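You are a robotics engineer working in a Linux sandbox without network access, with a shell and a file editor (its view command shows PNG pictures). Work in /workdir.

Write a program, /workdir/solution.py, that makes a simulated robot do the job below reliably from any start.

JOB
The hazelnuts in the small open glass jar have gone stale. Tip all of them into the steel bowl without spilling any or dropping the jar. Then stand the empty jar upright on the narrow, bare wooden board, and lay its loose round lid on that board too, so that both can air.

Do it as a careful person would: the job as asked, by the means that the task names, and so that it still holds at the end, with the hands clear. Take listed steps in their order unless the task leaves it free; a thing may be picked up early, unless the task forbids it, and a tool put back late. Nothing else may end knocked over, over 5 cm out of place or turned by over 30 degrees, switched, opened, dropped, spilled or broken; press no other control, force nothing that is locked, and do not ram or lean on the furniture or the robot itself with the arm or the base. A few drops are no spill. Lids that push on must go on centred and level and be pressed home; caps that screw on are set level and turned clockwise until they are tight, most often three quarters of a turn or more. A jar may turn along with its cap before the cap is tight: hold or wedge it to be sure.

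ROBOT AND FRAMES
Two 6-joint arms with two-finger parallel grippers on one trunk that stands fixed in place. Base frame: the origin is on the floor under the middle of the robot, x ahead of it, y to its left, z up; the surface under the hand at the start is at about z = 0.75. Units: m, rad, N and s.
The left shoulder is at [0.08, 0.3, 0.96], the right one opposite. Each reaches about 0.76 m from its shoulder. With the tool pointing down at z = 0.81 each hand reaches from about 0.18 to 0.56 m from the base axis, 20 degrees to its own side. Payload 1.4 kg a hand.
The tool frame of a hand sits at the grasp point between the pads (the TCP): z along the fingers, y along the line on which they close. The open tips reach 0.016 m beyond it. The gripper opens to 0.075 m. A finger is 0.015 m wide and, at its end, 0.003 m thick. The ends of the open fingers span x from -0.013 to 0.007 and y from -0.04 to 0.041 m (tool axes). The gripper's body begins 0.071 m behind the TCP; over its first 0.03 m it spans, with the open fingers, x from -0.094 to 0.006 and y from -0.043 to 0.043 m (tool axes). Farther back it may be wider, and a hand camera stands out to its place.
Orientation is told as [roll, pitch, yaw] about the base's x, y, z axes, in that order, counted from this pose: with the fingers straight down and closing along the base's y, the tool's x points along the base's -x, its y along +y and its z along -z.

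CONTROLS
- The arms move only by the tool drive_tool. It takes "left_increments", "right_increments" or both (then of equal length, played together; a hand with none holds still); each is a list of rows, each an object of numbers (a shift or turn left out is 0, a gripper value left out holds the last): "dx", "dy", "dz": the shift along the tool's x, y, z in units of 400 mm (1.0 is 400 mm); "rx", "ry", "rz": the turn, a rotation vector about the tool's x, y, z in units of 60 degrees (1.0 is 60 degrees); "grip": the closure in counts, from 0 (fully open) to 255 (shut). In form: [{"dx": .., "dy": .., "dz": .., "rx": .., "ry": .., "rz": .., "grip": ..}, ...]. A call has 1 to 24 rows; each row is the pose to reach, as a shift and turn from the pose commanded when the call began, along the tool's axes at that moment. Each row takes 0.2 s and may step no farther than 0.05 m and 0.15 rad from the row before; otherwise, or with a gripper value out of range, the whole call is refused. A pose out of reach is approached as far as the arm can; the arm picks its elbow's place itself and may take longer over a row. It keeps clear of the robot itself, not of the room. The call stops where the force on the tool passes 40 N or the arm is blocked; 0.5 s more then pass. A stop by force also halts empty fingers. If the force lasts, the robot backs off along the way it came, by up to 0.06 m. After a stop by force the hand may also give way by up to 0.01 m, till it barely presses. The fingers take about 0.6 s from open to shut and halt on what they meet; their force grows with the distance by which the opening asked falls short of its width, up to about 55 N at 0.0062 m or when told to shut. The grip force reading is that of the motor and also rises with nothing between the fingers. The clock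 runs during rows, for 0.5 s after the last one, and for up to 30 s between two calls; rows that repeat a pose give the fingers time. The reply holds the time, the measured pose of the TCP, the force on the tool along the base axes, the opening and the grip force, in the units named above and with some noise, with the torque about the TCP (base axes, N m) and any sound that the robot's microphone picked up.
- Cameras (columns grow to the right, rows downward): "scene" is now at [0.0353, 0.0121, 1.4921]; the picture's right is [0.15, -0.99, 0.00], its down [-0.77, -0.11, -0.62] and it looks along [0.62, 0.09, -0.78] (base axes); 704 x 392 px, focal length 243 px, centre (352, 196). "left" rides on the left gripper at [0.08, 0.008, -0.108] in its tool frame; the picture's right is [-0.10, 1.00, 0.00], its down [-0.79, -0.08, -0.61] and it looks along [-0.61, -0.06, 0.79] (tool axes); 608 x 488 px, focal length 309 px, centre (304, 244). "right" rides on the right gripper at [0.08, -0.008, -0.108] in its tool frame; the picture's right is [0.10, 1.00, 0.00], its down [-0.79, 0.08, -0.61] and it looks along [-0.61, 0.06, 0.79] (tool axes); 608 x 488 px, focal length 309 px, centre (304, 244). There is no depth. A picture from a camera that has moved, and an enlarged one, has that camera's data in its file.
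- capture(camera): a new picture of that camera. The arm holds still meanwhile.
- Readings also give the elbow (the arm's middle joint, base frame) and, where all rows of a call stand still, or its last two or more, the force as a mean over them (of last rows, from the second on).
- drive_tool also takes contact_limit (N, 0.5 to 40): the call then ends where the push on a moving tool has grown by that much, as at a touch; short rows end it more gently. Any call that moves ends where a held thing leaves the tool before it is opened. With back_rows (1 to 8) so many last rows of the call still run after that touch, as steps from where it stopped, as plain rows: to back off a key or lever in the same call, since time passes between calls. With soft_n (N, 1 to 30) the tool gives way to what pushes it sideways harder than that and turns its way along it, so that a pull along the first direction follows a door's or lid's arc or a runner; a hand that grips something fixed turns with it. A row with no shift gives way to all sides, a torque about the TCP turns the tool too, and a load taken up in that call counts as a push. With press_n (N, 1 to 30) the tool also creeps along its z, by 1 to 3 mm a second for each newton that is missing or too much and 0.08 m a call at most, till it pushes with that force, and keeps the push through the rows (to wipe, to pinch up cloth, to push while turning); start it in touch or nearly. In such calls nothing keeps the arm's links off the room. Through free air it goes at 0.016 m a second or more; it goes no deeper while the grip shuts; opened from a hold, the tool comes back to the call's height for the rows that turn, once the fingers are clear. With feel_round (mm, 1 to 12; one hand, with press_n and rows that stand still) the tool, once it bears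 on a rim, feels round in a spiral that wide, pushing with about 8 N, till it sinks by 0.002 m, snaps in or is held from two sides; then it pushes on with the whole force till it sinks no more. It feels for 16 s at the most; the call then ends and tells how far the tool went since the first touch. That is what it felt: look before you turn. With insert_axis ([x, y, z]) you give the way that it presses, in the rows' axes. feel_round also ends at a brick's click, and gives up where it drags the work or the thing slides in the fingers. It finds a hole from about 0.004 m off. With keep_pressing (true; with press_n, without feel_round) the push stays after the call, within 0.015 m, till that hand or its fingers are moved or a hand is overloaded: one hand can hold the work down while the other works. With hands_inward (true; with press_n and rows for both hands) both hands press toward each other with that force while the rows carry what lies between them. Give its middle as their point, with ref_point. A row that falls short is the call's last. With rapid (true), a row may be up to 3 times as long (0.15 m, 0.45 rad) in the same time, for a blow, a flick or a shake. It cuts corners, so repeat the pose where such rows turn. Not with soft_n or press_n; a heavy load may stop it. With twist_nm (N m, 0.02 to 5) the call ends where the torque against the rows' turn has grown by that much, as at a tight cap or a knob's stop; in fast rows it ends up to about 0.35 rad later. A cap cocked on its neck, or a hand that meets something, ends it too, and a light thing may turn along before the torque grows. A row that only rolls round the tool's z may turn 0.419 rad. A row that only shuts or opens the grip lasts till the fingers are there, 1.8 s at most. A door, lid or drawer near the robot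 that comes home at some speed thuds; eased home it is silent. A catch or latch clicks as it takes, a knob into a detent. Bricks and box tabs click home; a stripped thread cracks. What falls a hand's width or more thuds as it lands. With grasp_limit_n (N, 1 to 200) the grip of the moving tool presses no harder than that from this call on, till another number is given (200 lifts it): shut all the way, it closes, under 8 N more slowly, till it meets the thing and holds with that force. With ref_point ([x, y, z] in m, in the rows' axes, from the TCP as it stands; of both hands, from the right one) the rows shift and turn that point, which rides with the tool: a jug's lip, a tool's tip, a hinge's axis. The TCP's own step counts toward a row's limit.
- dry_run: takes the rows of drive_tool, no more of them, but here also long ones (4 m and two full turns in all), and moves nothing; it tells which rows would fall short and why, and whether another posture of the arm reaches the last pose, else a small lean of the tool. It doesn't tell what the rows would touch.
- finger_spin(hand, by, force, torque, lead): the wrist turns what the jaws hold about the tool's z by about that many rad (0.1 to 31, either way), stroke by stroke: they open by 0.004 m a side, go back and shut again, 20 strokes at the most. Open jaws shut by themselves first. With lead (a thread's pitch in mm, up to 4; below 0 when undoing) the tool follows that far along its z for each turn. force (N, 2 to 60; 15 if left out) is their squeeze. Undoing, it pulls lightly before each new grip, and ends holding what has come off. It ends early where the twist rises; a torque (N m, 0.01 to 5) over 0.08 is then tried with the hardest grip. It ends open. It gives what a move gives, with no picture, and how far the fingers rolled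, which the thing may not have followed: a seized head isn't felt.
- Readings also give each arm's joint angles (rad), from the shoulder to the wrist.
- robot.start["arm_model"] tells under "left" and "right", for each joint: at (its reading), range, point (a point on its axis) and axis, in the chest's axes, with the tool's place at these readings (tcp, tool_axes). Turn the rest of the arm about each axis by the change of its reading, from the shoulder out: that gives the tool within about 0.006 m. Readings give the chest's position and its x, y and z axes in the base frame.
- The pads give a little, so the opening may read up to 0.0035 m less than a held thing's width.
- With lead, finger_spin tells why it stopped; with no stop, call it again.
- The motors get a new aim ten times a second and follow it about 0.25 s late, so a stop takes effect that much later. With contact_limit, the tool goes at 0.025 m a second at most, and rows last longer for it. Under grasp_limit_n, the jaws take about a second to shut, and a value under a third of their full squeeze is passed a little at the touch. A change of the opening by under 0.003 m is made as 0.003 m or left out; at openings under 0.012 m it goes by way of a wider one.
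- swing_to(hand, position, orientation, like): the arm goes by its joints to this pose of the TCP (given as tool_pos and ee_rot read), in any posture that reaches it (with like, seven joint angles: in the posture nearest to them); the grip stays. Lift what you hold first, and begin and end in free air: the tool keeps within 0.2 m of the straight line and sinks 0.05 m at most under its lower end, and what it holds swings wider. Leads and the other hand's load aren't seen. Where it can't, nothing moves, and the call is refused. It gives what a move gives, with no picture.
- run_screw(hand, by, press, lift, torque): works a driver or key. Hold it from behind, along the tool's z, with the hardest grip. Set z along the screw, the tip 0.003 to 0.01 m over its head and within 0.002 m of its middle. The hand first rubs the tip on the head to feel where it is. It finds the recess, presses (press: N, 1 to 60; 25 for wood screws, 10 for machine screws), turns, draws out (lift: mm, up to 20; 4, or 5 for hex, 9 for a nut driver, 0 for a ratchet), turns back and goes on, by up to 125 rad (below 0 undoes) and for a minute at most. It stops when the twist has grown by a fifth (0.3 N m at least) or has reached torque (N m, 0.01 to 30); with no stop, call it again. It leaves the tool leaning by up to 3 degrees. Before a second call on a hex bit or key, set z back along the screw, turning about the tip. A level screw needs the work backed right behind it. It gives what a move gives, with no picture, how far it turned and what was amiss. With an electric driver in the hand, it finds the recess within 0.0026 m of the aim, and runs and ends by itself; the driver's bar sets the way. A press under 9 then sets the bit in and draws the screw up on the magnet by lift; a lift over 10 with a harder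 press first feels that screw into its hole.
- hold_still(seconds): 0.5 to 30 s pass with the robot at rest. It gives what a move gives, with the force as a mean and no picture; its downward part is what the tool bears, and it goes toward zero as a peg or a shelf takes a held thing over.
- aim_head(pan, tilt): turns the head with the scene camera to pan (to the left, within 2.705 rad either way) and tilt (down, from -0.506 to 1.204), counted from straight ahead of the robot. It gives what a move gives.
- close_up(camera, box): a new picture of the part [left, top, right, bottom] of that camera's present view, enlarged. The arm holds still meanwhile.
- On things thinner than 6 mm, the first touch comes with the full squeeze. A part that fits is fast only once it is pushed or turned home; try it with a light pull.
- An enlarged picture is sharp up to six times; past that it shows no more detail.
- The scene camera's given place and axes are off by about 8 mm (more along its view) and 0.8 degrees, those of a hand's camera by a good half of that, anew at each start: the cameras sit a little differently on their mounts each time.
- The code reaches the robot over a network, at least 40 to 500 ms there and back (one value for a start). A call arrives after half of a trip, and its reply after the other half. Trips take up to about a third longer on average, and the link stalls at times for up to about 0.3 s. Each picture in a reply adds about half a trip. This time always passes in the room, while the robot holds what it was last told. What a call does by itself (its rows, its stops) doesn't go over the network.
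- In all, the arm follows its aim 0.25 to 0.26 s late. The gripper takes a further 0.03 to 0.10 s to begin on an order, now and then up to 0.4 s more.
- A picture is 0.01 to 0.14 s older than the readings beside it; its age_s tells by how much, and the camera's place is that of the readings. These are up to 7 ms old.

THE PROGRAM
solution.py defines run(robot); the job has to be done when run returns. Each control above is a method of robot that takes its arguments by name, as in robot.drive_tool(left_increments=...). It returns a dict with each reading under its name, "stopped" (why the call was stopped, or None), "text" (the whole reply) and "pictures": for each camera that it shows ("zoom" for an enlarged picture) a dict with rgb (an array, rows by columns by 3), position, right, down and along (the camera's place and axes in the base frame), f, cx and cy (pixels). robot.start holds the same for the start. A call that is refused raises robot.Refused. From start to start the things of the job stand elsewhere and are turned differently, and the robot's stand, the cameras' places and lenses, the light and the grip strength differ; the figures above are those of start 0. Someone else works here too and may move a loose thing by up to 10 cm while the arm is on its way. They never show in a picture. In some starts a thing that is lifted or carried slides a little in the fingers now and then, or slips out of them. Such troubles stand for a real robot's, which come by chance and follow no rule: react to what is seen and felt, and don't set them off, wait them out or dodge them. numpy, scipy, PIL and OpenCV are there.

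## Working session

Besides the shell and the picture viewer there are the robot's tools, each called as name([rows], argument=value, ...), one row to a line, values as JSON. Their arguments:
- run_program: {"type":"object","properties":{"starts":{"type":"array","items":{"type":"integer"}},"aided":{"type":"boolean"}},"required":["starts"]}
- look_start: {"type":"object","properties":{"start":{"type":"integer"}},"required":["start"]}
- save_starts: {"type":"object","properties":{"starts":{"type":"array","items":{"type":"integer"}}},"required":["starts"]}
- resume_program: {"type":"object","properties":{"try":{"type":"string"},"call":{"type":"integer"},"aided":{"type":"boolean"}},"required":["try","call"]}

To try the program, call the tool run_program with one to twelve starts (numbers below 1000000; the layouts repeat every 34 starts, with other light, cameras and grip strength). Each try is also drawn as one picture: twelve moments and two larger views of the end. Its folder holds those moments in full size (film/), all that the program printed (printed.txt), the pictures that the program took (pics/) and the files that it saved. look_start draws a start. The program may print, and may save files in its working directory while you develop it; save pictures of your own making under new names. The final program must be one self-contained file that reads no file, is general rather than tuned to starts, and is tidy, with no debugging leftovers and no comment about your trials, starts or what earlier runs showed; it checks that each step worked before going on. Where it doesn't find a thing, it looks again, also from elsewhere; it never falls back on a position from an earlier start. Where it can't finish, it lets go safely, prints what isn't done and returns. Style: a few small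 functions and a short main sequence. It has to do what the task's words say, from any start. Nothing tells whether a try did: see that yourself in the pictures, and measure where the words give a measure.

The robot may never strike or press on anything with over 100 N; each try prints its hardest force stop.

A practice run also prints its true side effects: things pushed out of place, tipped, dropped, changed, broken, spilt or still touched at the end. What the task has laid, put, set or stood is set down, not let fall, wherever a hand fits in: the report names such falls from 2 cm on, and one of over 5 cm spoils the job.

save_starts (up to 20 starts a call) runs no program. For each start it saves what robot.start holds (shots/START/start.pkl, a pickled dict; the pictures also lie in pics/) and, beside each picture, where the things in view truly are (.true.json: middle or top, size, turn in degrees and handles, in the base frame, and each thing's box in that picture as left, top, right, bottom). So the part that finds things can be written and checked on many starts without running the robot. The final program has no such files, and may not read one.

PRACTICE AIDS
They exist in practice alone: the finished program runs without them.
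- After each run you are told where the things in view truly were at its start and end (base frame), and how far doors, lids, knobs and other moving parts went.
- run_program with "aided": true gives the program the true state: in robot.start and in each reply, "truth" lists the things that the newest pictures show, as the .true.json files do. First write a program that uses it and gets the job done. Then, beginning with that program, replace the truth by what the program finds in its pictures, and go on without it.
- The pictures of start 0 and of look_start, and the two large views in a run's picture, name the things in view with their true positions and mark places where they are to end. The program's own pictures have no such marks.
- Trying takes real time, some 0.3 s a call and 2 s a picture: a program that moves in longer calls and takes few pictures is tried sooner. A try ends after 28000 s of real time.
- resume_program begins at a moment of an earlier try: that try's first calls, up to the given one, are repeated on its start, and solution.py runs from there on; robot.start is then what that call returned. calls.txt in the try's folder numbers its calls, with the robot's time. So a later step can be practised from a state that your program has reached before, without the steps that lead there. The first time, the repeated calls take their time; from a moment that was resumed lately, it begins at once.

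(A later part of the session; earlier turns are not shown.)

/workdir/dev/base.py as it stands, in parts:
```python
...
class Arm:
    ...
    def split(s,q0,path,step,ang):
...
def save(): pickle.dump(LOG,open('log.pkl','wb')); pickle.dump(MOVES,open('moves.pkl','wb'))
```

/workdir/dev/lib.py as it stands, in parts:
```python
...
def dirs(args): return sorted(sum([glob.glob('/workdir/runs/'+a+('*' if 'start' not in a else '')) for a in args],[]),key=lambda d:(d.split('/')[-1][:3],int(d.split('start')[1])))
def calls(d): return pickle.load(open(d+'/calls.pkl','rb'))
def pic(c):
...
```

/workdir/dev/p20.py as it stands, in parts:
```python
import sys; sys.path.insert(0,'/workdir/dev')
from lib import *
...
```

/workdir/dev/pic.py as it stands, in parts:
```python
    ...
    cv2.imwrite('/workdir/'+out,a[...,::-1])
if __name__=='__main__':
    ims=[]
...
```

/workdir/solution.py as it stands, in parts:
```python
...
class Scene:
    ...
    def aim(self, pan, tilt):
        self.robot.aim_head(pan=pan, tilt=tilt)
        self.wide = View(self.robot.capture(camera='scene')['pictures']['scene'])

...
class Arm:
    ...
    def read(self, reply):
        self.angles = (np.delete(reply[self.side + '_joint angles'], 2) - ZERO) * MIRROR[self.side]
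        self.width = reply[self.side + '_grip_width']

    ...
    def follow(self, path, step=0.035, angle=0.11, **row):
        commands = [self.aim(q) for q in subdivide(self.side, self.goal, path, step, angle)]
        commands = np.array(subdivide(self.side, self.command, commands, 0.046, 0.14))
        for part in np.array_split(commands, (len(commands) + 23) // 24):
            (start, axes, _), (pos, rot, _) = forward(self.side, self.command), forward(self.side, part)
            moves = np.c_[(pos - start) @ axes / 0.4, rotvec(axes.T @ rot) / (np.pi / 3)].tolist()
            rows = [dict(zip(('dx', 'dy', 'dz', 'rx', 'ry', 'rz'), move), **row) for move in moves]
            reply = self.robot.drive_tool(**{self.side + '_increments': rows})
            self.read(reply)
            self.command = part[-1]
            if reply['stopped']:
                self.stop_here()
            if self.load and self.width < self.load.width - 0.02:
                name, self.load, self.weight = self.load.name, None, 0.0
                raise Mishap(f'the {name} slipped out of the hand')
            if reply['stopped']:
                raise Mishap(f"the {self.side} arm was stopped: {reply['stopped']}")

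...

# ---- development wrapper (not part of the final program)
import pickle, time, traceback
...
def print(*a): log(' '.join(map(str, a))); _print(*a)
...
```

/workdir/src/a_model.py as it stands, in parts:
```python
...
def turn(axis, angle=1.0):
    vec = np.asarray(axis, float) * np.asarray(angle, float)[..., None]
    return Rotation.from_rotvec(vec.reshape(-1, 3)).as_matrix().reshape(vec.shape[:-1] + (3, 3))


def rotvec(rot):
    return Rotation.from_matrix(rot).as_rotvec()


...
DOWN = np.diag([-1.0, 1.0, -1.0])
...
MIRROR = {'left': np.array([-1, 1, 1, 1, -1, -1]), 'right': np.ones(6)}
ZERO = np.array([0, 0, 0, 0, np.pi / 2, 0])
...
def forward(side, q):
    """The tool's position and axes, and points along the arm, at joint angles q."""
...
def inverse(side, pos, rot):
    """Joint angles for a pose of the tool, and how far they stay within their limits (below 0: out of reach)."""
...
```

View /workdir/view/a.png

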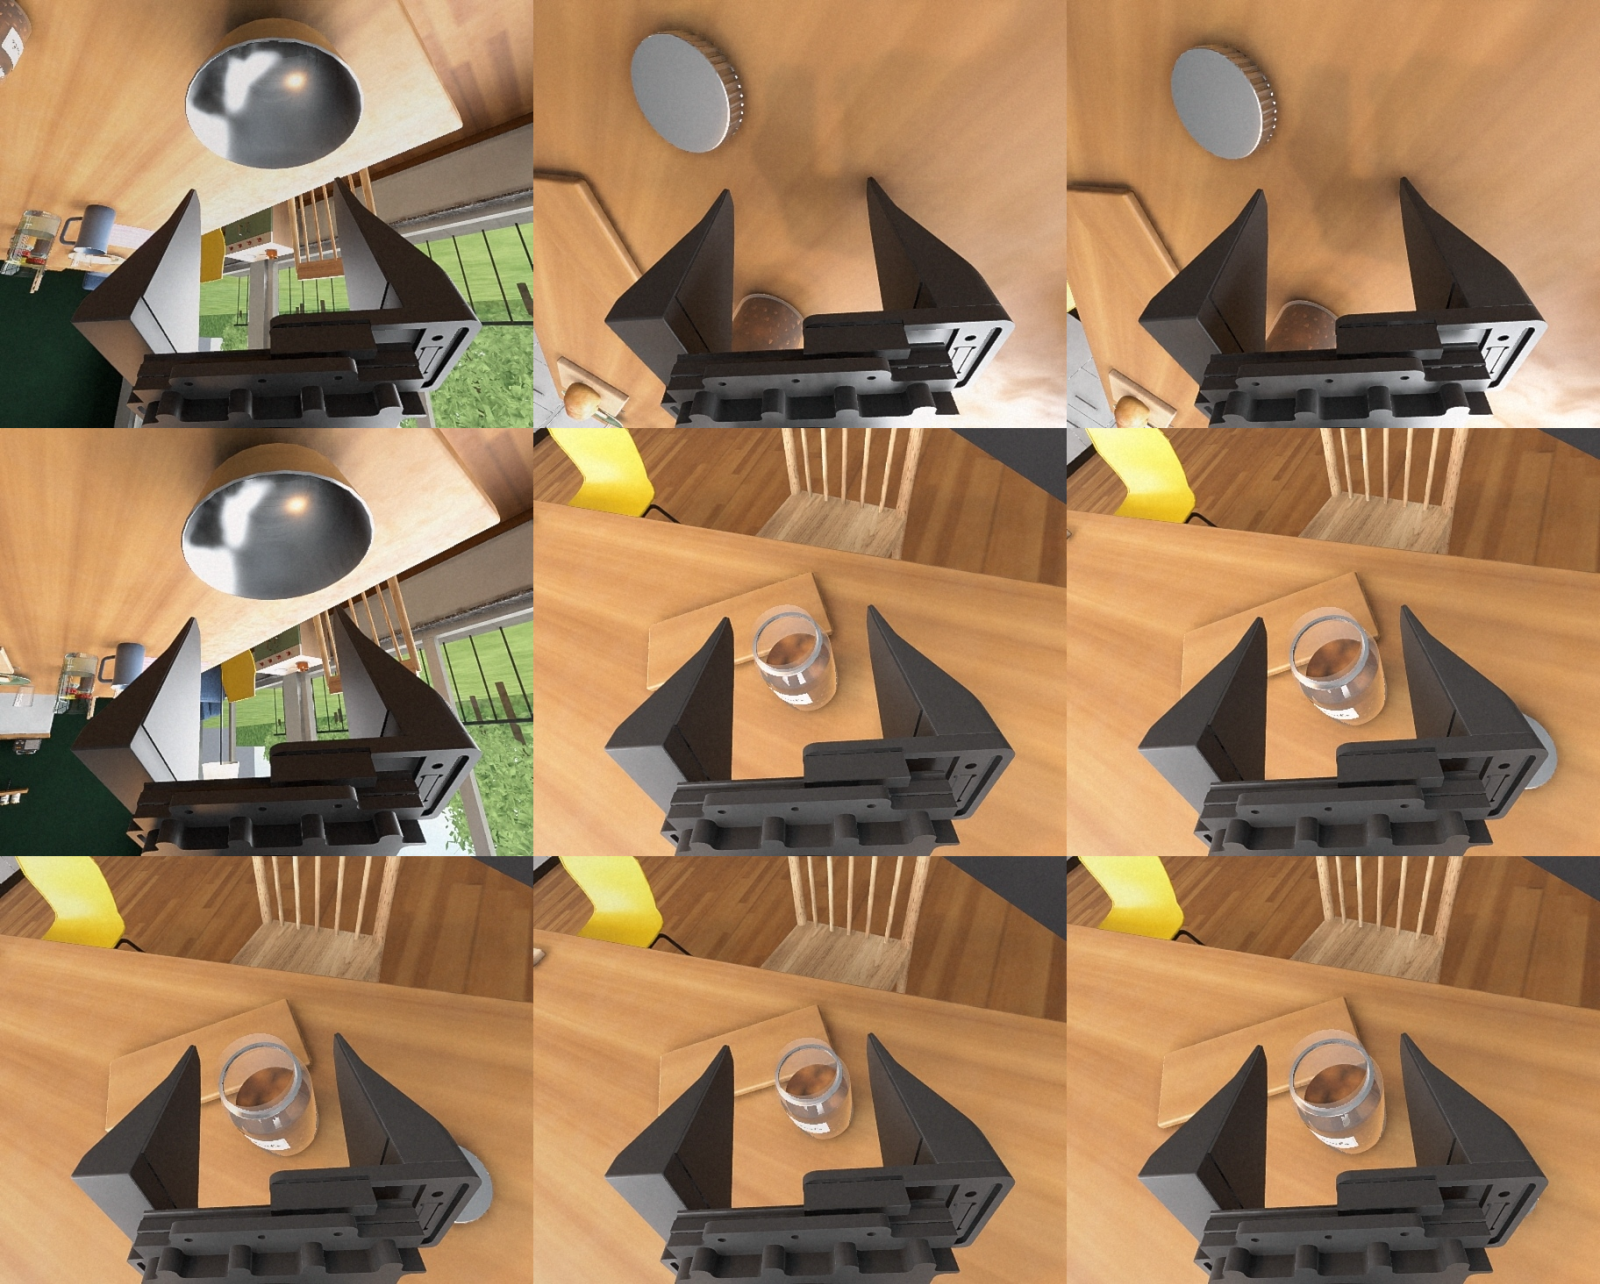

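```bash
cd /workdir && ls runs/014_start44/pics | head -12; ls runs/014_start44/pics | wc -l; cat > dev/replay.py <<'E'
"""Replays a try offline with its own solution.py; notes commanded poses."""
import sys,pickle,glob,re,numpy as np,cv2
from scipy.spatial.transform import Rotation
np.set_printoptions(precision=3,suppress=True,linewidth=190)
def replay(d,upto=None):
    C=pickle.load(open(d+'/calls.pkl','rb'))
    src=open(d+'/solution.py').read().split('# ---- development wrapper')[0]
    G={'log':lambda t:None,'print':lambda *a:None}; exec(src,G)
    arms={}; init=G['Arm'].__init__
    def ini(s,r,side): init(s,r,side); arms[side]=s
    G['Arm'].__init__=ini
    files=sorted(glob.glob(d+'/pics/*.png')); out=[]
    class Done(BaseException): pass
    class R:
        Refused=KeyError; n=0; k=0
        start=dict(C[0]['read'])
        def __getattr__(s,name):
            def call(**kw):
                if R.n>=len(C) or (upto and R.n>=upto) or C[R.n]['name']!=name: raise Done
                c=C[R.n]; R.n+=1; r=dict(c['read'])
                r['pictures']={k:dict(p,rgb=cv2.imdecode(p['rgb'],1)) for k,p in c['pics'].items()}
                if name=='drive_tool':
                    key=list(kw)[0]; side=key.split('_')[0]; row=kw[key][-1]; a=arms[side]
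                    p,ax,_=G['forward'](side,a.command)
                    pos=p+ax@np.array([row['dx'],row['dy'],row['dz']])*.4
                    rot=ax@Rotation.from_rotvec(np.array([row['rx'],row['ry'],row['rz']])*np.pi/3).as_matrix()
                    q=(np.delete(r[side+'_joint angles'],2)-G['ZERO'])*G['MIRROR'][side]
                    mp,mr,_=G['forward'](side,q)
                    out.append(dict(n=R.n,side=side,rows=len(kw[key]),dp=mp-pos,da=np.linalg.norm(Rotation.from_matrix(rot.T@mr).as_rotvec()),stopped=r['stopped'],weight=a.weight,trim=a.trim.copy(),
                                    goal=pos-G['forward'](side,a.goal-a.offset)[0],dq=q-G['inverse'](side,pos,rot)[0],text=r['text']))
                return r
            return call
    try: G['run'](R())
    except Done: pass
    return out,R.n,len(C)
if __name__=='__main__':
    for d in sys.argv[1:]:
        out,n,N=replay('runs/'+d); print(d,n,N); pickle.dump(out,open('runs/'+d+'/cmd.pkl','wb'))
        for o in out:
            if np.linalg.norm(o['dp'])>0.022 or o['stopped']: print('  ',o['n'],o['rows'],(o['dp']*1e3).round(0),'%.1f'%(np.linalg.norm(o['dp'])*1e3),'%.3f'%o['da'],o['dq'],'w%.1f'%o['weight'],'STOP' if o['stopped'] else '')
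E
(timeout 560 python dev/replay.py 014_start44 014_start43 > view/r1.txt 2>&1 &  timeout 560 python dev/replay.py 014_start38 014_start52 > view/r2.txt 2>&1; wait); cat view/r1.txt view/r2.txt
```

```text
000_left.json
000_left.png
000_right.json
000_right.png
000_scene.json
000_scene.png
002_scene.json
002_scene.png
011_zoom.json
011_zoom.png
012_zoom.json
012_zoom.png
118
014_start44 251 251
   32 4 [-18.  -8. -43.] 47.6 0.119 [ 0.014  0.027  0.079 -0.011  0.024 -0.065] w3.3 
   33 1 [-17.  -8. -42.] 45.9 0.130 [ 0.016  0.024  0.074 -0.002  0.032 -0.077] w3.6 
   35 1 [-17.   1. -18.] 24.9 0.080 [ 0.005  0.01   0.029  0.03   0.011 -0.038] w3.4 
   75 1 [-12.   4. -24.] 26.7 0.061 [-0.001  0.018  0.032  0.009  0.055 -0.062] w3.3 
   76 22 [ -7.  -3. -52.] 52.6 0.144 [-0.001  0.019  0.035  0.087 -0.009 -0.025] w3.3 
   77 1 [ -6.  -5. -51.] 51.8 0.144 [-0.003  0.019  0.031  0.091 -0.007 -0.026] w3.6 
   80 9 [ -0.  -3. -76.] 76.1 0.185 [-0.006  0.066 -0.002  0.114 -0.012 -0.023] w3.6 
   81 23 [   0.   -8. -111.] 111.3 0.277 [-0.009  0.082  0.022  0.166 -0.002 -0.024] w3.6 STOP
   83 22 [  5.   8. -27.] 29.0 0.030 [ 0.023  0.063  0.054 -0.234 -0.014  0.113] w3.6 
   84 1 [  2.  11. -38.] 39.4 0.045 [ 0.022  0.09   0.053 -0.184 -0.044  0.044] w0.0 
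   85 2 [  5.  10. -23.] 25.7 0.063 [ 0.024  0.057  0.049 -0.199 -0.044  0.056] w0.0 
   86 1 [  5.  11. -25.] 27.2 0.058 [ 0.024  0.062  0.047 -0.196 -0.044  0.058] w0.0 
   87 1 [  5.  10. -25.] 27.1 0.058 [ 0.024  0.062  0.045 -0.196 -0.044  0.059] w0.0 
   88 1 [  6.  10. -25.] 27.2 0.059 [ 0.024  0.065  0.04  -0.196 -0.044  0.059] w0.0 
   89 1 [  7.  11. -23.] 26.3 0.060 [ 0.026  0.063  0.038 -0.198 -0.044  0.065] w0.0 
   90 1 [  6.  11. -23.] 25.9 0.060 [ 0.026  0.062  0.04  -0.196 -0.046  0.065] w0.0 
   91 1 [  7.  10. -19.] 22.7 0.062 [ 0.026  0.057  0.032 -0.187 -0.05   0.07 ] w0.0 
   92 1 [  5.   8. -35.] 36.6 0.026 [ 0.021  0.083  0.036 -0.19  -0.022  0.073] w0.0 
   93 1 [  8.   8. -26.] 28.7 0.061 [ 0.022  0.075  0.035 -0.211 -0.052  0.083] w0.0 
   94 10 [  0.   3. -23.] 23.6 0.076 [ 0.002  0.047  0.071 -0.114 -0.072 -0.027] w0.0 
   96 1 [  0.   3. -23.] 23.3 0.078 [ 0.002  0.047  0.071 -0.114 -0.074 -0.027] w0.0 
   97 13 [  3.   1. -30.] 30.5 0.106 [-0.032  0.025  0.144 -0.161 -0.111  0.001] w0.0 
   98 12 [ -2.  -6. -48.] 48.7 0.107 [-0.104 -0.003  0.19  -0.154 -0.146 -0.02 ] w0.0 
   126 3 [ -6.   2. -22.] 23.0 0.052 [ 0.001  0.027  0.015 -0.012  0.046 -0.046] w3.3 
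   127 1 [-11.   4. -27.] 29.4 0.047 [-0.001  0.027  0.039 -0.015  0.042 -0.047] w3.3 
   128 22 [ -9.  -2. -42.] 43.1 0.122 [ 0.004 -0.006  0.064  0.061 -0.001 -0.022] w3.3 
   129 1 [ -9.  -2. -40.] 40.6 0.111 [ 0.003 -0.006  0.066  0.047  0.    -0.024] w2.6 
   132 9 [ -1.  -5. -64.] 63.8 0.154 [-0.006  0.047  0.017  0.085 -0.008 -0.019] w2.6 
   133 23 [  -2.  -11. -101.] 101.5 0.254 [-0.008  0.057  0.052  0.138  0.002 -0.023] w2.6 STOP
   135 22 [  8.   9. -24.] 26.8 0.032 [ 0.026  0.059  0.038 -0.215 -0.012  0.107] w2.6 
   136 1 [  2.  12. -36.] 37.6 0.042 [ 0.024  0.079  0.058 -0.189 -0.04   0.057] w0.0 
   137 2 [  6.  10. -21.] 23.9 0.055 [ 0.024  0.054  0.037 -0.171 -0.04   0.05 ] w0.0 
   138 1 [  5.  11. -22.] 25.1 0.050 [ 0.024  0.058  0.034 -0.165 -0.04   0.05 ] w0.0 
   139 1 [  6.  11. -22.] 25.2 0.053 [ 0.026  0.059  0.032 -0.17  -0.04   0.052] w0.0 
   140 1 [  6.  11. -22.] 25.6 0.053 [ 0.026  0.062  0.029 -0.173 -0.04   0.056] w0.0 
   141 1 [  6.  11. -22.] 25.2 0.054 [ 0.026  0.06   0.031 -0.177 -0.04   0.059] w0.0 
   142 1 [  8.  10. -19.] 23.2 0.056 [ 0.026  0.058  0.023 -0.169 -0.042  0.059] w0.0 
   144 1 [  3.  11. -35.] 37.2 0.024 [ 0.024  0.077  0.042 -0.178 -0.019  0.075] w0.0 
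   145 1 [  6.  10. -24.] 26.3 0.072 [ 0.022  0.076  0.028 -0.18  -0.069  0.07 ] w0.0 
   146 10 [  0.   3. -23.] 22.9 0.072 [ 0.002  0.044  0.07  -0.112 -0.069 -0.022] w0.0 
   148 1 [ -0.   3. -22.] 22.4 0.073 [ 0.001  0.043  0.07  -0.112 -0.069 -0.022] w0.0 
   149 13 [  2.   0. -28.] 28.0 0.101 [-0.033  0.021  0.135 -0.146 -0.108 -0.003] w0.0 
   150 12 [ -0.  -5. -45.] 45.7 0.098 [-0.09  -0.002  0.178 -0.145 -0.134 -0.018] w0.0 
   180 22 [ -5.  -4. -39.] 39.8 0.111 [-0.001  0.007  0.037  0.065  0.    -0.019] w2.9 
   181 1 [ -1.  -9. -35.] 36.6 0.095 [-0.009  0.002  0.047  0.043  0.002 -0.019] w2.7 
   184 9 [  2.  -8. -62.] 62.9 0.149 [-0.013  0.052  0.007  0.085 -0.012 -0.021] w2.7 
   185 23 [  5. -11. -68.] 69.1 0.150 [-0.015  0.048  0.038  0.059 -0.003 -0.016] w2.7 
   186 22 [ 11.  -4. -56.] 56.7 0.135 [-0.011  0.053 -0.003  0.079  0.009 -0.016] w2.7 
   187 12 [ 11.  -7. -67.] 68.4 0.157 [-0.015  0.055  0.019  0.077  0.007 -0.016] w2.7 
   190 22 [ -1.  -8. -39.] 39.6 0.103 [-0.007  0.013  0.032  0.053  0.005 -0.028] w2.7 
   192 1 [ -2.  -6. -31.] 32.0 0.062 [-0.008  0.052 -0.019  0.022  0.051 -0.026] w3.6 
014_start43 97 233
   21 13 [33. -4. 50.] 60.3 0.152 [ 0.016 -0.128  0.012 -0.037 -0.018 -0.013] w0.0 
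   22 2 [55. -7. 87.] 103.3 0.228 [ 0.03  -0.203 -0.021 -0.004 -0.027 -0.012] w0.0 
   25 12 [61. -2. 97.] 114.5 0.240 [ 0.041 -0.272  0.071 -0.039 -0.049 -0.049] w0.0 STOP
   27 17 [ 8. -3. -8.] 12.2 0.030 [-0.006 -0.008  0.055 -0.071  0.017 -0.006] w0.0 STOP
   54 3 [-22.  -5. -43.] 48.9 0.097 [-0.001 -0.018  0.168 -0.067 -0.025  0.042] w3.3 
   55 1 [-20.  -5. -40.] 45.5 0.092 [-0.002 -0.038  0.197 -0.087 -0.027  0.048] w2.6 
   56 8 [-19.   2. -23.] 29.8 0.084 [ 0.015  0.03   0.017  0.033 -0.015  0.008] w2.6 
   57 1 [-20.   1. -26.] 33.2 0.086 [ 0.014  0.028  0.031  0.023 -0.017  0.018] w3.1 
   91 2 [22. -8. 61.] 65.3 0.173 [ 0.006 -0.125  0.054 -0.123  0.02  -0.026] w0.0 
   92 4 [22. -8. 58.] 62.6 0.170 [ 0.006 -0.112  0.052 -0.12   0.048 -0.019] w0.0 
   93 1 [ 37. -18.  83.] 92.5 0.299 [ 0.005 -0.137  0.029 -0.201  0.072 -0.021] w0.0 
   94 1 [ 28. -12. 190.] 192.5 0.197 [ 0.006 -0.383  0.071  0.103  0.041 -0.019] w0.0 
   95 3 [-123.  317.  160.] 375.7 0.905 [ 0.417 -1.212  1.199  0.382 -0.931  0.916] w3.3 STOP
   96 14 [-155.  212.   88.] 276.9 1.044 [ 0.205 -0.601  0.161  1.064 -0.981  0.94 ] w3.3 
   97 6 [-249.  592.  370.] 740.8 2.274 [ 1.644 -2.142  0.758  1.609 -1.526  2.04 ] w6.3 
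014_start38 93 259
   36 1 [ -7.   2. -23.] 23.9 0.106 [ 0.009  0.05  -0.039  0.103 -0.064  0.035] w3.2 
   37 21 [ -4.  -6. -47.] 47.5 0.145 [-0.002  0.029  0.009  0.109 -0.011  0.006] w3.2 
   38 1 [ -2.  -2. -45.] 44.8 0.148 [-0.001  0.042 -0.025  0.13  -0.013 -0.001] w4.6 
   41 9 [  -6.   -4. -109.] 109.1 0.309 [ 0.004  0.092 -0.012  0.229 -0.003  0.001] w4.6 STOP
   43 21 [  4.  10. -26.] 27.7 0.143 [ 0.002  0.019 -0.007 -0.075 -0.119  0.016] w4.6 
   44 1 [  6.  12. -28.] 31.2 0.157 [ 0.005  0.031 -0.031 -0.066 -0.13   0.023] w7.0 
   45 2 [  6.  12. -26.] 29.3 0.150 [ 0.005  0.027 -0.033 -0.049 -0.129  0.023] w7.0 
   46 1 [  6.  13. -26.] 29.8 0.149 [ 0.007  0.029 -0.04  -0.044 -0.129  0.023] w7.0 
   47 1 [  6.  13. -28.] 31.2 0.150 [ 0.007  0.034 -0.041 -0.047 -0.129  0.023] w7.0 
   48 1 [  8.  14. -23.] 28.7 0.148 [ 0.007  0.029 -0.05  -0.039 -0.123  0.023] w7.0 
   49 1 [  8.  14. -21.] 26.5 0.137 [ 0.009  0.026 -0.051 -0.025 -0.115  0.025] w7.0 
   51 1 [16. 16.  2.] 23.0 0.117 [ 0.005  0.01  -0.064 -0.044 -0.022  0.02 ] w0.0 
   55 18 [  1.   0. -43.] 43.2 0.114 [-0.05  -0.018  0.152 -0.175 -0.122 -0.023] w0.0 
   56 17 [ -1.  -5. -62.] 61.9 0.117 [-0.091  0.023  0.211 -0.16  -0.132 -0.019] w0.0 
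   83 3 [ -2.   2. -27.] 27.0 0.166 [ 0.001  0.033  0.01  -0.006 -0.079 -0.111] w3.3 
   84 1 [ -1.   1. -24.] 24.4 0.191 [-0.002  0.025  0.012  0.006 -0.081 -0.134] w3.4 
   85 23 [ -8.  -6. -53.] 53.5 0.165 [ 0.003  0.025  0.026  0.113 -0.008 -0.003] w3.4 
   86 1 [ -8.  -1. -47.] 47.4 0.158 [ 0.006  0.03   0.009  0.109 -0.007 -0.028] w4.7 
   89 9 [ -15. -428. -179.] 464.4 2.009 [-0.314 -0.018  0.373  1.223  1.023 -0.1  ] w4.7 
   90 23 [ -34. -411. -176.] 448.6 2.324 [-0.232  0.026  0.392  1.146  1.118 -0.807] w4.7 
   91 23 [ -25. -354. -261.] 440.9 2.975 [-0.137  0.227  0.067  1.647  1.15  -1.455] w4.7 
   92 12 [ -25. -355. -264.] 442.8 2.971 [-0.139  0.234  0.067  1.633  1.15  -1.455] w4.7 
   93 23 [ -12. -434. -190.] 473.7 1.591 [-0.368  0.006  0.547  0.775  0.814  0.309] w4.7 
014_start52 263 263
   19 14 [ 12.  -7. -17.] 22.5 0.136 [ 0.002  0.15  -0.157  0.105  0.034 -0.048] w0.0 
   36 3 [ -7.   3. -22.] 23.0 0.044 [ 0.001  0.037  0.011 -0.018 -0.041  0.019] w3.3 
   37 1 [ -8.   5. -22.] 24.1 0.048 [ 0.006  0.039  0.007  0.012 -0.043  0.043] w2.9 
   38 24 [-11.   2. -46.] 46.8 0.137 [-0.001 -0.008  0.069  0.076 -0.006  0.01 ] w2.9 
   39 1 [-10.   1. -50.] 51.2 0.143 [-0.003 -0.005  0.076  0.072 -0.012  0.007] w3.1 
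   42 9 [ -3.   3. -73.] 72.8 0.173 [ 0.004  0.062  0.001  0.109  0.005 -0.   ] w3.1 
   43 23 [  -7.    9. -103.] 103.2 0.259 [ 0.009  0.062  0.04   0.156 -0.002  0.002] w3.1 STOP
   46 1 [  7.  -0. -25.] 26.4 0.082 [-0.     0.063 -0.01  -0.105 -0.034  0.025] w2.8 
   59 12 [ -4.   4. -35.] 35.8 0.107 [ 0.119 -0.042  0.178 -0.145  0.162  0.028] w0.0 
   90 17 [ -6.   4. -40.] 41.0 0.122 [ 0.001  0.003  0.04   0.079 -0.    -0.006] w3.3 
   91 1 [ -5.   8. -34.] 35.5 0.110 [ 0.007 -0.011  0.055  0.065  0.004  0.004] w3.0 
   94 9 [ -6.   1. -65.] 65.6 0.157 [-0.003  0.041  0.03   0.088 -0.005  0.002] w3.0 
   95 23 [ -5.  -1. -64.] 63.9 0.147 [-0.003  0.034  0.046  0.069  0.004  0.01 ] w3.0 
   96 22 [ -0.  -5. -93.] 93.3 0.240 [-0.004  0.059  0.028  0.156  0.015  0.016] w3.0 STOP
   99 1 [  7.   3. -22.] 23.2 0.022 [ 0.019  0.052  0.024 -0.134 -0.014  0.044] w0.8 
   112 19 [ -7.   1. -35.] 36.0 0.084 [ 0.109 -0.049  0.176 -0.129  0.135  0.029] w0.0 
   143 17 [ -5.  -1. -35.] 35.6 0.106 [-0.005  0.021 -0.003  0.087  0.001 -0.011] w3.3 
   144 1 [ -5.   1. -55.] 55.1 0.132 [-0.001  0.05  -0.004  0.086  0.002 -0.001] w3.2 
   148 1 [ -8.   3. -28.] 29.6 0.085 [-0.008  0.032  0.025 -0.002  0.062  0.003] w3.7 
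   190 4 [ -7.   1. -21.] 22.5 0.055 [-0.007  0.022  0.025 -0.023  0.047  0.002] w3.3 
   191 1 [ -8.   1. -23.] 23.9 0.064 [-0.01   0.02   0.036 -0.026  0.042  0.015] w3.1 
   192 18 [ -5.   0. -42.] 42.7 0.119 [-0.005  0.034 -0.009  0.093 -0.009 -0.011] w3.1 
   193 1 [ -3.  -3. -55.] 55.4 0.127 [-0.008  0.072 -0.042  0.097 -0.01  -0.006] w3.5 
   240 17 [ -9.   0. -39.] 40.3 0.116 [-0.006  0.003  0.041  0.07  -0.003 -0.017] w3.2 
   241 1 [-10.  -1. -41.] 42.2 0.114 [-0.009  0.005  0.047  0.061 -0.007 -0.018] w2.8 
```

```bash
cd /workdir && cat > solution.py <<'E'
def run(robot):
    def show(t,r): print(t,r['clock'],r['right_tool_pos'],r['right_force'],r['right_torque'],r['stopped'])
    show('start',robot.start)
    show('hold',robot.hold_still(seconds=1))
    for n in (1,2,4,10):
        r=robot.drive_tool(right_increments=[{}]*n if 0 else [dict(dx=0.0)]*n); show(n,r)
        if r['stopped']: break
    show('hold',robot.hold_still(seconds=1))
E
python - <<'E'
import pickle,numpy as np
np.set_printoptions(precision=3,suppress=True,linewidth=190)
for s in (44,52):
  for o in pickle.load(open(f'/workdir/runs/014_start{s}/cmd.pkl','rb')):
    if np.linalg.norm(o['goal'])>0.05: print(s,o['n'],o['rows'],'%.0f %.0f'%(np.linalg.norm(o['goal'])*1e3,np.linalg.norm(o['dp'])*1e3),o['trim'],o['weight'],bool(o['stopped']))
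E
```

```text
44 15 16 432 2 [0. 0. 0. 0. 0. 0.] 0.0 False
44 53 18 507 3 [0. 0. 0. 0. 0. 0.] 0.0 False
44 57 16 225 9 [0. 0. 0. 0. 0. 0.] 0.0 False
44 77 1 52 52 [-0.001  0.002 -0.006  0.001  0.012  0.009] 3.599690693064872 False
44 80 9 62 76 [-0.001  0.002 -0.006  0.001  0.012  0.009] 3.599690693064872 False
44 94 10 52 24 [-0.021 -0.074 -0.062  0.241  0.017 -0.11 ] 0.0 False
44 96 1 52 23 [-0.021 -0.074 -0.062  0.241  0.017 -0.11 ] 0.0 False
44 97 13 220 31 [0. 0. 0. 0. 0. 0.] 0.0 False
44 105 18 508 2 [0. 0. 0. 0. 0. 0.] 0.0 False
44 109 16 229 7 [0. 0. 0. 0. 0. 0.] 0.0 False
44 132 9 52 64 [-0.006  0.018 -0.041  0.005  0.002  0.009] 2.58886752701196 False
44 149 13 223 28 [0. 0. 0. 0. 0. 0.] 0.0 False
44 157 18 511 5 [0. 0. 0. 0. 0. 0.] 0.0 False
44 161 16 229 7 [0. 0. 0. 0. 0. 0.] 0.0 False
44 204 13 292 4 [0. 0. 0. 0. 0. 0.] 0.0 False
44 244 13 260 3 [0. 0. 0. 0. 0. 0.] 0.0 False
52 15 15 419 15 [0. 0. 0. 0. 0. 0.] 0.0 False
52 19 14 57 22 [0. 0. 0. 0. 0. 0.] 0.0 False
52 42 9 56 73 [ 0.003  0.025 -0.042  0.001  0.004  0.005] 3.0872015637809977 False
52 58 13 287 16 [0. 0. 0. 0. 0. 0.] 0.0 False
52 67 15 424 5 [0. 0. 0. 0. 0. 0.] 0.0 False
52 71 16 95 5 [0. 0. 0. 0. 0. 0.] 0.0 False
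52 94 9 51 66 [-0.003  0.014 -0.014 -0.003  0.002 -0.008] 3.026763931945304 False
52 111 19 243 16 [0. 0. 0. 0. 0. 0.] 0.0 False
52 120 15 426 2 [0. 0. 0. 0. 0. 0.] 0.0 False
52 124 16 98 7 [0. 0. 0. 0. 0. 0.] 0.0 False
52 160 19 250 4 [0. 0. 0. 0. 0. 0.] 0.0 False
52 169 15 423 3 [0. 0. 0. 0. 0. 0.] 0.0 False
52 173 16 99 5 [0. 0. 0. 0. 0. 0.] 0.0 False
52 193 1 51 55 [ 0.003 -0.013  0.038 -0.007  0.012 -0.005] 3.5276470038984193 False
52 208 19 252 2 [0. 0. 0. 0. 0. 0.] 0.0 False
52 217 15 425 3 [0. 0. 0. 0. 0. 0.] 0.0 False
52 221 16 100 6 [0. 0. 0. 0. 0. 0.] 0.0 False
52 255 19 254 3 [0. 0. 0. 0. 0. 0.] 0.0 False
```

resume_program(try="014_start44", call=80, aided=true)

```text
start 44: the program ran to its end; ended at 158 s after 6 calls; force stops 0; side effects: shelf jar tipped; shelf jar is still touched; picture: runs/015_start44/film.png
truly, at the start (base frame, m): hazelnuts jar middle [0.584, -0.015, 0.807], turned -28.0 degrees; mixing bowl middle [0.635, 0.201, 0.801], turned -16.0 degrees; serving board middle [0.602, -0.212, 0.756], turned 134.0 degrees; lid middle [0.429, -0.25, 0.757], turned -180.0 degrees
truly, at the end (base frame, m): hazelnuts jar middle [0.679, 0.127, 0.925], turned -132.0 degrees; mixing bowl middle [0.635, 0.201, 0.801], turned -16.0 degrees; serving board middle [0.602, -0.212, 0.756], turned 134.0 degrees
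start 146.3 [0.6609, 0.1384, 0.9471] [14.1, 9.6, -7.5] [0.08, 0.2, 0.09] None
hold 148.3 [0.6607, 0.1382, 0.947] [8.2, 6.5, -5.4] [0.05, 0.17, 0.04] None
1 149.4 [0.6607, 0.1382, 0.947] [8.9, 6.3, -5.8] [0.04, 0.12, 0.02] None
2 150.7 [0.6606, 0.1382, 0.9471] [8.3, 6.2, -5.9] [0.08, 0.18, 0.04] None
4 152.5 [0.6606, 0.1382, 0.9472] [7.7, 5.3, -6.3] [0.02, 0.16, 0.04] None
10 155.5 [0.6604, 0.1383, 0.9473] [7.0, 5.1, -5.6] [0.06, 0.2, 0.02] None
hold 157.5 [0.6604, 0.1383, 0.9474] [7.5, 5.1, -5.5] [0.04, 0.14, 0.03] None
```

```bash
cd /workdir && sed -i "s/out.append(dict(n=R.n,/out.append(dict(kw=kw,n=R.n,/" dev/replay.py && cat > dev/p21.py <<'E'
import sys; sys.path.insert(0,'/workdir/dev')
from replay import *
d,n=sys.argv[1],int(sys.argv[2])
out,_,_=replay('runs/'+d,n+1)
o=[o for o in out if o['n']==n][0]
rows=list(o['kw'].values())[0]
A=np.array([[r[k] for k in ('dx','dy','dz','rx','ry','rz')] for r in rows])
np.save(f'view/rows_{d}_{n}.npy',A)
print(np.c_[A[:,:3]*400,A[:,3:]*60].round(1))
E
python dev/p21.py 014_start44 81 & python dev/p21.py 014_start43 27 > view/r1.txt; wait; cat view/r1.txt
```

```text
[[  1.4 -12.7   2.8   1.4  -0.5  -1.9]
 [  2.3 -14.    2.9   1.8  -1.   -3.6]
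 [  3.2 -15.3   3.    2.1  -1.5  -5.2]
 [  4.1 -16.6   3.1   2.5  -2.   -6.9]
 [  4.9 -17.8   3.1   2.8  -2.4  -8.6]
 [  5.7 -19.1   3.    3.2  -2.9 -10.2]
 [  6.4 -20.4   2.9   3.6  -3.3 -11.9]
 [  5.8 -24.8   3.1   2.9  -2.5 -13.3]
 [  7.3 -24.7   3.2   2.1  -1.8 -14.7]
 [  8.8 -24.6   3.3   1.2  -1.1 -16.2]
 [ 10.2 -24.5   3.4   0.3  -0.5 -17.6]
 [ 11.6 -24.4   3.4  -0.6   0.1 -19. ]
 [ 12.9 -24.3   3.3  -1.5   0.7 -20.5]
 [ 14.1 -24.2   3.2  -2.5   1.3 -21.9]
 [ 17.2  -6.   -0.2  -4.6   0.5 -23. ]
 [ 18.4  -3.8  -1.6  -5.4   0.  -24.3]
 [ 19.6  -1.7  -3.   -6.2  -0.4 -25.6]
 [ 20.7   0.5  -4.5  -7.1  -0.9 -26.9]
 [ 21.8   2.7  -6.1  -7.9  -1.5 -28.2]
 [ 22.8   4.9  -7.7  -8.7  -2.  -29.5]
 [ 25.9  11.2  -7.7  -9.1  -1.5 -31.2]
 [ 27.6  13.   -8.1  -9.3  -1.4 -32.9]
 [ 29.3  14.9  -8.6  -9.5  -1.3 -34.6]]
[[  -9.2  -13.   -30.8    0.5   -4.4    1.7]
 [ -13.9  -23.8  -57.6    1.    -7.9    3.1]
 [ -16.8  -34.6  -84.8    1.4  -11.4    4.4]
 [ -18.   -45.3 -112.2    1.8  -14.9    5.7]
 [ -17.4  -55.9 -139.8    2.2  -18.4    7.1]
 [ -18.4  -28.2 -162.     1.2  -20.3    4.2]
 [ -17.1   -2.7 -185.1    0.4  -22.6    1.5]
 [ -13.1   22.8 -207.4   -0.5  -24.7   -1.3]
 [  -6.5   48.1 -228.7   -1.5  -26.9   -4.1]
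 [   2.6   73.  -249.    -2.6  -28.9   -7. ]
 [  14.2   97.3 -268.    -3.7  -31.    -9.8]
 [  27.9  120.7 -285.8   -4.9  -32.9  -12.7]
 [  43.8  143.1 -302.3   -6.1  -34.8  -15.7]
 [  61.6  164.3 -317.3   -7.4  -36.6  -18.7]
 [  81.1  184.1 -330.9   -8.8  -38.3  -21.7]
 [ 102.1  202.5 -342.9  -10.2  -40.   -24.7]
 [ 124.4  219.3 -353.4  -11.7  -41.6  -27.8]]
```

```bash
cd /workdir && cat > dev/exp.py <<'E'
import sys,numpy as np
A=np.load(sys.argv[1]); side=sys.argv[2]
open('/workdir/solution.py','w').write(f'''
import numpy as np
A=np.array({A.tolist()})
def run(robot):
    def show(t,r): print(t,r['clock'],r['{side}_tool_pos'],r['{side}_joint angles'],r['{side}_force'],r['stopped'])
    def go(B): 
        r=robot.drive_tool({side}_increments=[dict(zip(('dx','dy','dz','rx','ry','rz'),b)) for b in np.array(B).tolist()]); show(len(B),r); return r
    show('start',robot.start)
    {sys.argv[3]}
    show('hold',robot.hold_still(seconds=1))
''')
E
python dev/exp.py view/rows_014_start44_81.npy right "go([*A,A[-1]])"
```

```text
(no output)
```

resume_program(try="014_start44", call=80, aided=true)

```text
start 44: the program ran to its end; ended at 154 s after 2 calls; force stops 0; side effects: shelf jar tipped; shelf jar is still touched; picture: runs/016_start44/film.png
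truly, at the start (base frame, m): hazelnuts jar middle [0.584, -0.015, 0.807], turned -28.0 degrees; mixing bowl middle [0.635, 0.201, 0.801], turned -16.0 degrees; serving board middle [0.602, -0.212, 0.756], turned 134.0 degrees; lid middle [0.429, -0.25, 0.757], turned -180.0 degrees
truly, at the end (base frame, m): hazelnuts jar middle [0.667, 0.154, 0.951], turned 161.0 degrees; mixing bowl middle [0.635, 0.201, 0.801], turned -16.0 degrees; serving board middle [0.602, -0.212, 0.756], turned 134.0 degrees
start 146.3 [0.6609, 0.1384, 0.9471] [0.625, 1.147, 0.0, 0.935, -0.291, 1.803, 1.567] [14.1, 9.6, -7.5] None
24 152.1 [0.6461, 0.1625, 0.9652] [0.682, 1.15, 0.0, 0.934, -0.476, 1.843, 0.918] [8.9, 8.1, -7.0] None
hold 153.9 [0.646, 0.1627, 0.965] [0.682, 1.15, 0.0, 0.932, -0.476, 1.843, 0.918] [2.8, 2.3, -6.0] None
```

```bash
cd /workdir && python dev/exp.py view/rows_014_start44_81.npy right "go(A[:20])"
```

```text
(no output)
```

resume_program(try="014_start44", call=80, aided=true)

```text
start 44: the program ran to its end; ended at 153 s after 2 calls; force stops 0; side effects: shelf jar tipped; shelf jar is still touched; picture: runs/017_start44/film.png
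truly, at the start (base frame, m): hazelnuts jar middle [0.584, -0.015, 0.807], turned -28.0 degrees; mixing bowl middle [0.635, 0.201, 0.801], turned -16.0 degrees; serving board middle [0.602, -0.212, 0.756], turned 134.0 degrees; lid middle [0.429, -0.25, 0.757], turned -180.0 degrees
truly, at the end (base frame, m): hazelnuts jar middle [0.668, 0.148, 0.939], turned 164.0 degrees; mixing bowl middle [0.635, 0.201, 0.801], turned -16.0 degrees; serving board middle [0.602, -0.212, 0.756], turned 134.0 degrees
start 146.3 [0.6609, 0.1384, 0.9471] [0.625, 1.147, 0.0, 0.935, -0.291, 1.803, 1.567] [14.1, 9.6, -7.5] None
20 151.3 [0.6479, 0.1576, 0.9532] [0.674, 1.159, 0.0, 0.962, -0.499, 1.847, 1.007] [9.3, 8.1, -5.3] None
hold 153.2 [0.6479, 0.1576, 0.9534] [0.674, 1.159, 0.0, 0.962, -0.499, 1.847, 1.007] [8.9, 7.0, -5.9] None
```

```bash
cd /workdir && python dev/exp.py view/rows_014_start44_81.npy right "go(A)"
```

```text
(no output)
```

resume_program(try="014_start44", call=80, aided=true)

```text
start 44: the program ran to its end; ended at 154 s after 2 calls; force stops 0; side effects: shelf jar tipped; shelf jar is still touched; picture: runs/018_start44/film.png
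truly, at the start (base frame, m): hazelnuts jar middle [0.584, -0.015, 0.807], turned -28.0 degrees; mixing bowl middle [0.635, 0.201, 0.801], turned -16.0 degrees; serving board middle [0.602, -0.212, 0.756], turned 134.0 degrees; lid middle [0.429, -0.25, 0.757], turned -180.0 degrees
truly, at the end (base frame, m): hazelnuts jar middle [0.667, 0.154, 0.951], turned 161.0 degrees; mixing bowl middle [0.635, 0.201, 0.801], turned -16.0 degrees; serving board middle [0.602, -0.212, 0.756], turned 134.0 degrees
start 146.3 [0.6609, 0.1384, 0.9471] [0.625, 1.147, 0.0, 0.935, -0.291, 1.803, 1.567] [14.1, 9.6, -7.5] None
23 152.0 [0.6461, 0.1624, 0.9648] [0.682, 1.15, 0.0, 0.934, -0.476, 1.843, 0.918] [6.0, 5.9, -6.9] None
hold 153.9 [0.646, 0.1627, 0.965] [0.682, 1.15, 0.0, 0.932, -0.476, 1.843, 0.918] [2.8, 2.3, -6.0] None
```

```bash
cd /workdir && python dev/exp.py view/rows_014_start43_27.npy left "go([*A,A[-1]])"
```

```text
(no output)
```

resume_program(try="014_start43", call=26, aided=true)

```text
start 43: the program ran to its end; ended at 55 s after 2 calls; force stops 0; side effects: none; picture: runs/019_start43/film.png
truly, at the start (base frame, m): hazelnuts jar middle [0.593, -0.008, 0.807], turned 134.0 degrees; mixing bowl middle [0.666, 0.31, 0.801], turned -32.0 degrees; serving board middle [0.552, -0.203, 0.756], turned -7.0 degrees; lid middle [0.397, 0.001, 0.757], turned 135.0 degrees
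truly, at the end (base frame, m): hazelnuts jar middle [0.593, -0.008, 0.807], turned 134.0 degrees; mixing bowl middle [0.666, 0.31, 0.801], turned -32.0 degrees; serving board middle [0.552, -0.203, 0.756], turned -7.0 degrees; lid middle [0.397, 0.001, 0.757], turned 135.0 degrees
start 48.9 [0.466, 0.0587, 0.7857] [0.4, 1.438, 0.0, 0.323, 1.478, 1.204, 0.12] [-3.8, 0.9, 1.7] None
18 53.2 [0.4781, 0.3934, 1.0531] [-0.311, 0.401, 0.0, 1.084, 1.199, 1.354, 0.068] [-8.7, -4.3, -6.9] None
hold 55.0 [0.4755, 0.3927, 1.0481] [-0.311, 0.412, 0.0, 1.082, 1.216, 1.354, 0.068] [-6.8, -3.0, -6.6] None
```

```bash
cd /workdir && python dev/exp.py view/rows_014_start43_27.npy left "go(A)"
```

```text
(no output)
```

resume_program(try="014_start43", call=26, aided=true)

```text
start 43: the program ran to its end; ended at 55 s after 2 calls; force stops 0; side effects: none; picture: runs/020_start43/film.png
truly, at the start (base frame, m): hazelnuts jar middle [0.593, -0.008, 0.807], turned 134.0 degrees; mixing bowl middle [0.666, 0.31, 0.801], turned -32.0 degrees; serving board middle [0.552, -0.203, 0.756], turned -7.0 degrees; lid middle [0.397, 0.001, 0.757], turned 135.0 degrees
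truly, at the end (base frame, m): hazelnuts jar middle [0.593, -0.008, 0.807], turned 134.0 degrees; mixing bowl middle [0.666, 0.31, 0.801], turned -32.0 degrees; serving board middle [0.552, -0.203, 0.756], turned -7.0 degrees; lid middle [0.397, 0.001, 0.757], turned 135.0 degrees
start 48.9 [0.466, 0.0587, 0.7857] [0.4, 1.438, 0.0, 0.323, 1.478, 1.204, 0.12] [-3.8, 0.9, 1.7] None
17 53.0 [0.4802, 0.394, 1.0517] [-0.311, 0.41, 0.0, 1.075, 1.199, 1.354, 0.068] [-6.4, -3.9, -5.7] None
hold 54.8 [0.4757, 0.3927, 1.048] [-0.311, 0.412, 0.0, 1.082, 1.216, 1.354, 0.068] [-8.6, -3.2, -6.7] None
```

```bash
cd /workdir && cat > dev/exp2.py <<'E'
import sys,pickle,numpy as np
A=np.load('view/rows_014_start44_81.npy')
o=[o for o in pickle.load(open('runs/014_start44/cmd.pkl','rb')) if o['n']==80][0]
src=open('src/a_model.py').read()
open('/workdir/solution.py','w').write(src+f'''
A=np.array({A.tolist()}); DQ=np.array({o['dq'].tolist()})
np.set_printoptions(precision=3,suppress=True,linewidth=190)
def run(robot):
    side='right'
    ang=lambda r:(np.delete(r[side+'_joint angles'],2)-ZERO)*MIRROR[side]
    q0=ang(robot.start)-DQ; p0,r0,_=forward(side,q0)
    Q=inverse(side,p0+A[:,:3]*.4@r0.T,r0@turn(A[:,3:]*np.pi/3))[0]
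    S=dict(cmd=q0,t=robot.start['clock'])
    def go(part,tag=''):
        part=np.array(part)
        (start, axes, _), (pos, rot, _) = forward(side, S['cmd']), forward(side, part)
        moves = np.c_[(pos - start) @ axes / 0.4, rotvec(axes.T @ rot) / (np.pi / 3)].tolist()
        r=robot.drive_tool(right_increments=[dict(zip(('dx', 'dy', 'dz', 'rx', 'ry', 'rz'), m)) for m in moves])
        print(tag,len(part),'%.1f'%(r['clock']-S['t']-.2*len(part)),((r[side+'_tool_pos']-pos[-1])*1e3).round(0),ang(r)-part[-1],r[side+'_force'],'STOP' if r['stopped'] else '')
        S['cmd']=part[-1]; S['t']=r['clock']
        if r['stopped']:
            r=robot.swing_to(hand=side,position=pos[-1].tolist(),orientation=Rotation.from_matrix(rot[-1]@DOWN).as_euler('xyz').tolist(),like=np.insert(part[-1]*MIRROR[side]+ZERO,2,0).tolist())
            print('   swing','%.1f'%(r['clock']-S['t']),((r[side+'_tool_pos']-pos[-1])*1e3).round(0),r['stopped']); S['t']=r['clock']
    back=lambda: go([*Q[::-2][1:],q0],'  back')
    {sys.argv[1]}
''')
E
python dev/exp2.py "for k in range(12): go(Q+RNG.normal(size=6)*0.004*[1,1,1,1,1,1]*np.linspace(0,1,23)[:,None],'fw'); back()"
```

```text
(no output)
```

resume_program(try="014_start44", call=80, aided=true)

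```text
start 44: the program ran to its end; ended at 271 s after 35 calls; force stops 0; side effects: shelf jar tipped; shelf jar is still touched; picture: runs/021_start44/film.png
truly, at the start (base frame, m): hazelnuts jar middle [0.584, -0.015, 0.807], turned -28.0 degrees; mixing bowl middle [0.635, 0.201, 0.801], turned -16.0 degrees; serving board middle [0.602, -0.212, 0.756], turned 134.0 degrees; lid middle [0.429, -0.25, 0.757], turned -180.0 degrees
truly, at the end (base frame, m): hazelnuts jar middle [0.676, 0.133, 0.932], turned -132.0 degrees; mixing bowl middle [0.635, 0.201, 0.801], turned -16.0 degrees; serving board middle [0.602, -0.212, 0.756], turned 134.0 degrees
0.094  0.002 -0.038] [14.3, 11.4, -5.2] 
fw 23 1.4 [   1.   -8. -104.] [-0.009  0.074  0.028  0.146 -0.005 -0.023] [1.6, 1.4, -1.3] STOP
   swing 1.1 [  1.  -3. -81.] None
  back 12 0.9 [ -2.  -0. -70.] [ 0.003  0.057  0.009  0.094  0.002 -0.012] [11.9, 9.1, -6.5] 
fw 23 1.4 [  -2.   -7. -106.] [-0.005  0.061  0.051  0.149 -0.     0.003] [1.6, 1.1, 0.3] STOP
   swing 1.2 [  0.  -4. -80.] None
  back 12 0.9 [ -3.  -1. -71.] [ 0.003  0.055  0.019  0.086  0.005 -0.01 ] [9.0, 7.0, -5.6] 
fw 23 1.4 [  -2.   -8. -101.] [-0.005  0.063  0.038  0.149  0.004  0.   ] [1.4, 0.9, 0.3] STOP
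   swing 1.2 [ -0.  -4. -81.] None
  back 12 1.3 [ -7.  -3. -99.] [ 0.004  0.071  0.016  0.164  0.009 -0.016] [-0.8, 0.4, -1.1] STOP
   swing 1.2 [ -3.   0. -73.] None
fw 23 0.9 [  2.  -3. -68.] [-0.004  0.049  0.032  0.067  0.004 -0.001] [5.1, 4.4, -6.8] 
  back 12 0.9 [ -2.   0. -70.] [ 0.004  0.059  0.011  0.089  0.007 -0.017] [7.7, 7.0, -6.3] 
fw 23 1.4 [  -2.   -6. -101.] [-0.004  0.063  0.038  0.148  0.006 -0.004] [1.4, 0.9, -0.3] STOP
   swing 1.2 [  0.  -4. -80.] None
  back 12 1.4 [  -8.   -3. -100.] [ 0.004  0.067  0.021  0.162  0.009 -0.017] [1.3, 0.7, -1.3] STOP
   swing 1.1 [ -3.  -1. -78.] None
fw 23 1.4 [  -3.   -7. -101.] [-0.003  0.057  0.05   0.142  0.008  0.001] [0.8, 0.8, -0.9] STOP
   swing 1.1 [ -0.  -3. -77.] None
  back 12 0.9 [ -3.  -0. -69.] [ 0.003  0.05   0.021  0.087  0.005 -0.017] [9.2, 6.2, -6.0] 
fw 23 1.5 [  -1.   -6. -100.] [-0.006  0.066  0.031  0.154  0.001  0.001] [0.9, -0.4, -0.7] STOP
   swing 1.1 [ -0.  -3. -81.] None
  back 12 1.0 [ -3.   0. -68.] [ 0.004  0.052  0.014  0.093  0.005 -0.012] [9.9, 7.1, -5.5] 
fw 23 0.9 [  1.  -4. -70.] [-0.004  0.05   0.033  0.071  0.005  0.   ] [-6.9, -6.3, -4.4] 
  back 12 0.9 [ -2.   0. -67.] [ 0.004  0.055  0.009  0.091  0.007 -0.017] [13.5, 9.7, -5.7] 
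fw 23 1.5 [ -1.  -6. -98.] [-0.006  0.068  0.027  0.147  0.004 -0.002] [0.8, 0.4, -0.5] STOP
   swing 1.1 [  1.  -4. -77.] None
  back 12 1.5 [ -9.  -4. -99.] [ 0.004  0.06   0.032  0.161  0.005 -0.021] [1.4, 1.5, -0.5] STOP
   swing 1.1 [ -5.  -1. -79.] None
fw 23 1.4 [  -2.   -6. -102.] [-0.004  0.063  0.043  0.147  0.     0.003] [1.5, 1.9, -1.5] STOP
   swing 1.1 [ -0.  -3. -80.] None
  back 12 1.0 [ -2.   0. -67.] [ 0.004  0.053  0.009  0.093  0.007 -0.012] [8.6, 6.2, -4.3] 
fw 23 0.9 [  1.  -3. -71.] [-0.003  0.05   0.034  0.073  0.002 -0.003] [5.9, 5.3, -7.5] 
  back 12 0.8 [ -3.  -1. -69.] [ 0.001  0.053  0.018  0.084 -0.    -0.017] [8.7, 6.4, -4.3]
```

```bash
cd /workdir && sed -i "s/print(tag,len(part),'%.1f'%(r\['clock'\]-S\['t'\]-.2\*len(part)),((r\[side+'_tool_pos'\]-pos\[-1\])\*1e3).round(0),ang(r)-part\[-1\],r\[side+'_force'\],'STOP' if r\['stopped'\] else '')/print(tag,len(part),'%.0f'%(np.linalg.norm(r[side+'_tool_pos']-pos[-1])*1e3),r['stopped'][11:18] if r['stopped'] else '',end=' | ')/; s/print('   swing'.*; S/S/" dev/exp2.py && python dev/exp2.py "for k in range(12): P=Q+RNG.normal(size=6)*0.004*np.linspace(0,1,23)[:,None]; go([*P,P[-1]],'fw'); go([*Q[::-2][1:],q0,q0],'b')"
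```

```text
(no output)
```

resume_program(try="014_start44", call=80, aided=true)

```text
start 44: the program ran to its end; ended at 276 s after 35 calls; force stops 0; side effects: shelf jar tipped; shelf jar is still touched; picture: runs/022_start44/film.png
truly, at the start (base frame, m): hazelnuts jar middle [0.584, -0.015, 0.807], turned -28.0 degrees; mixing bowl middle [0.635, 0.201, 0.801], turned -16.0 degrees; serving board middle [0.602, -0.212, 0.756], turned 134.0 degrees; lid middle [0.429, -0.25, 0.757], turned -180.0 degrees
truly, at the end (base frame, m): hazelnuts jar middle [0.676, 0.134, 0.935], turned -132.0 degrees; mixing bowl middle [0.635, 0.201, 0.801], turned -16.0 degrees; serving board middle [0.602, -0.212, 0.756], turned 134.0 degrees
fw 24 75  | b 13 73  | fw 24 101 row 24  | b 13 67  | fw 24 100 row 24  | b 13 69  | fw 24 103 row 24  | b 13 103 row 13  | fw 24 99 row 24  | b 13 65  | fw 24 102 row 24  | b 13 69  | fw 24 67  | b 13 72  | fw 24 100 row 24  | b 13 67  | fw 24 99 row 24  | b 13 68  | fw 24 99 row 24  | b 13 70  | fw 24 102 row 24  | b 13 69  | fw 24 102 row 24  | b 13 67  |
```

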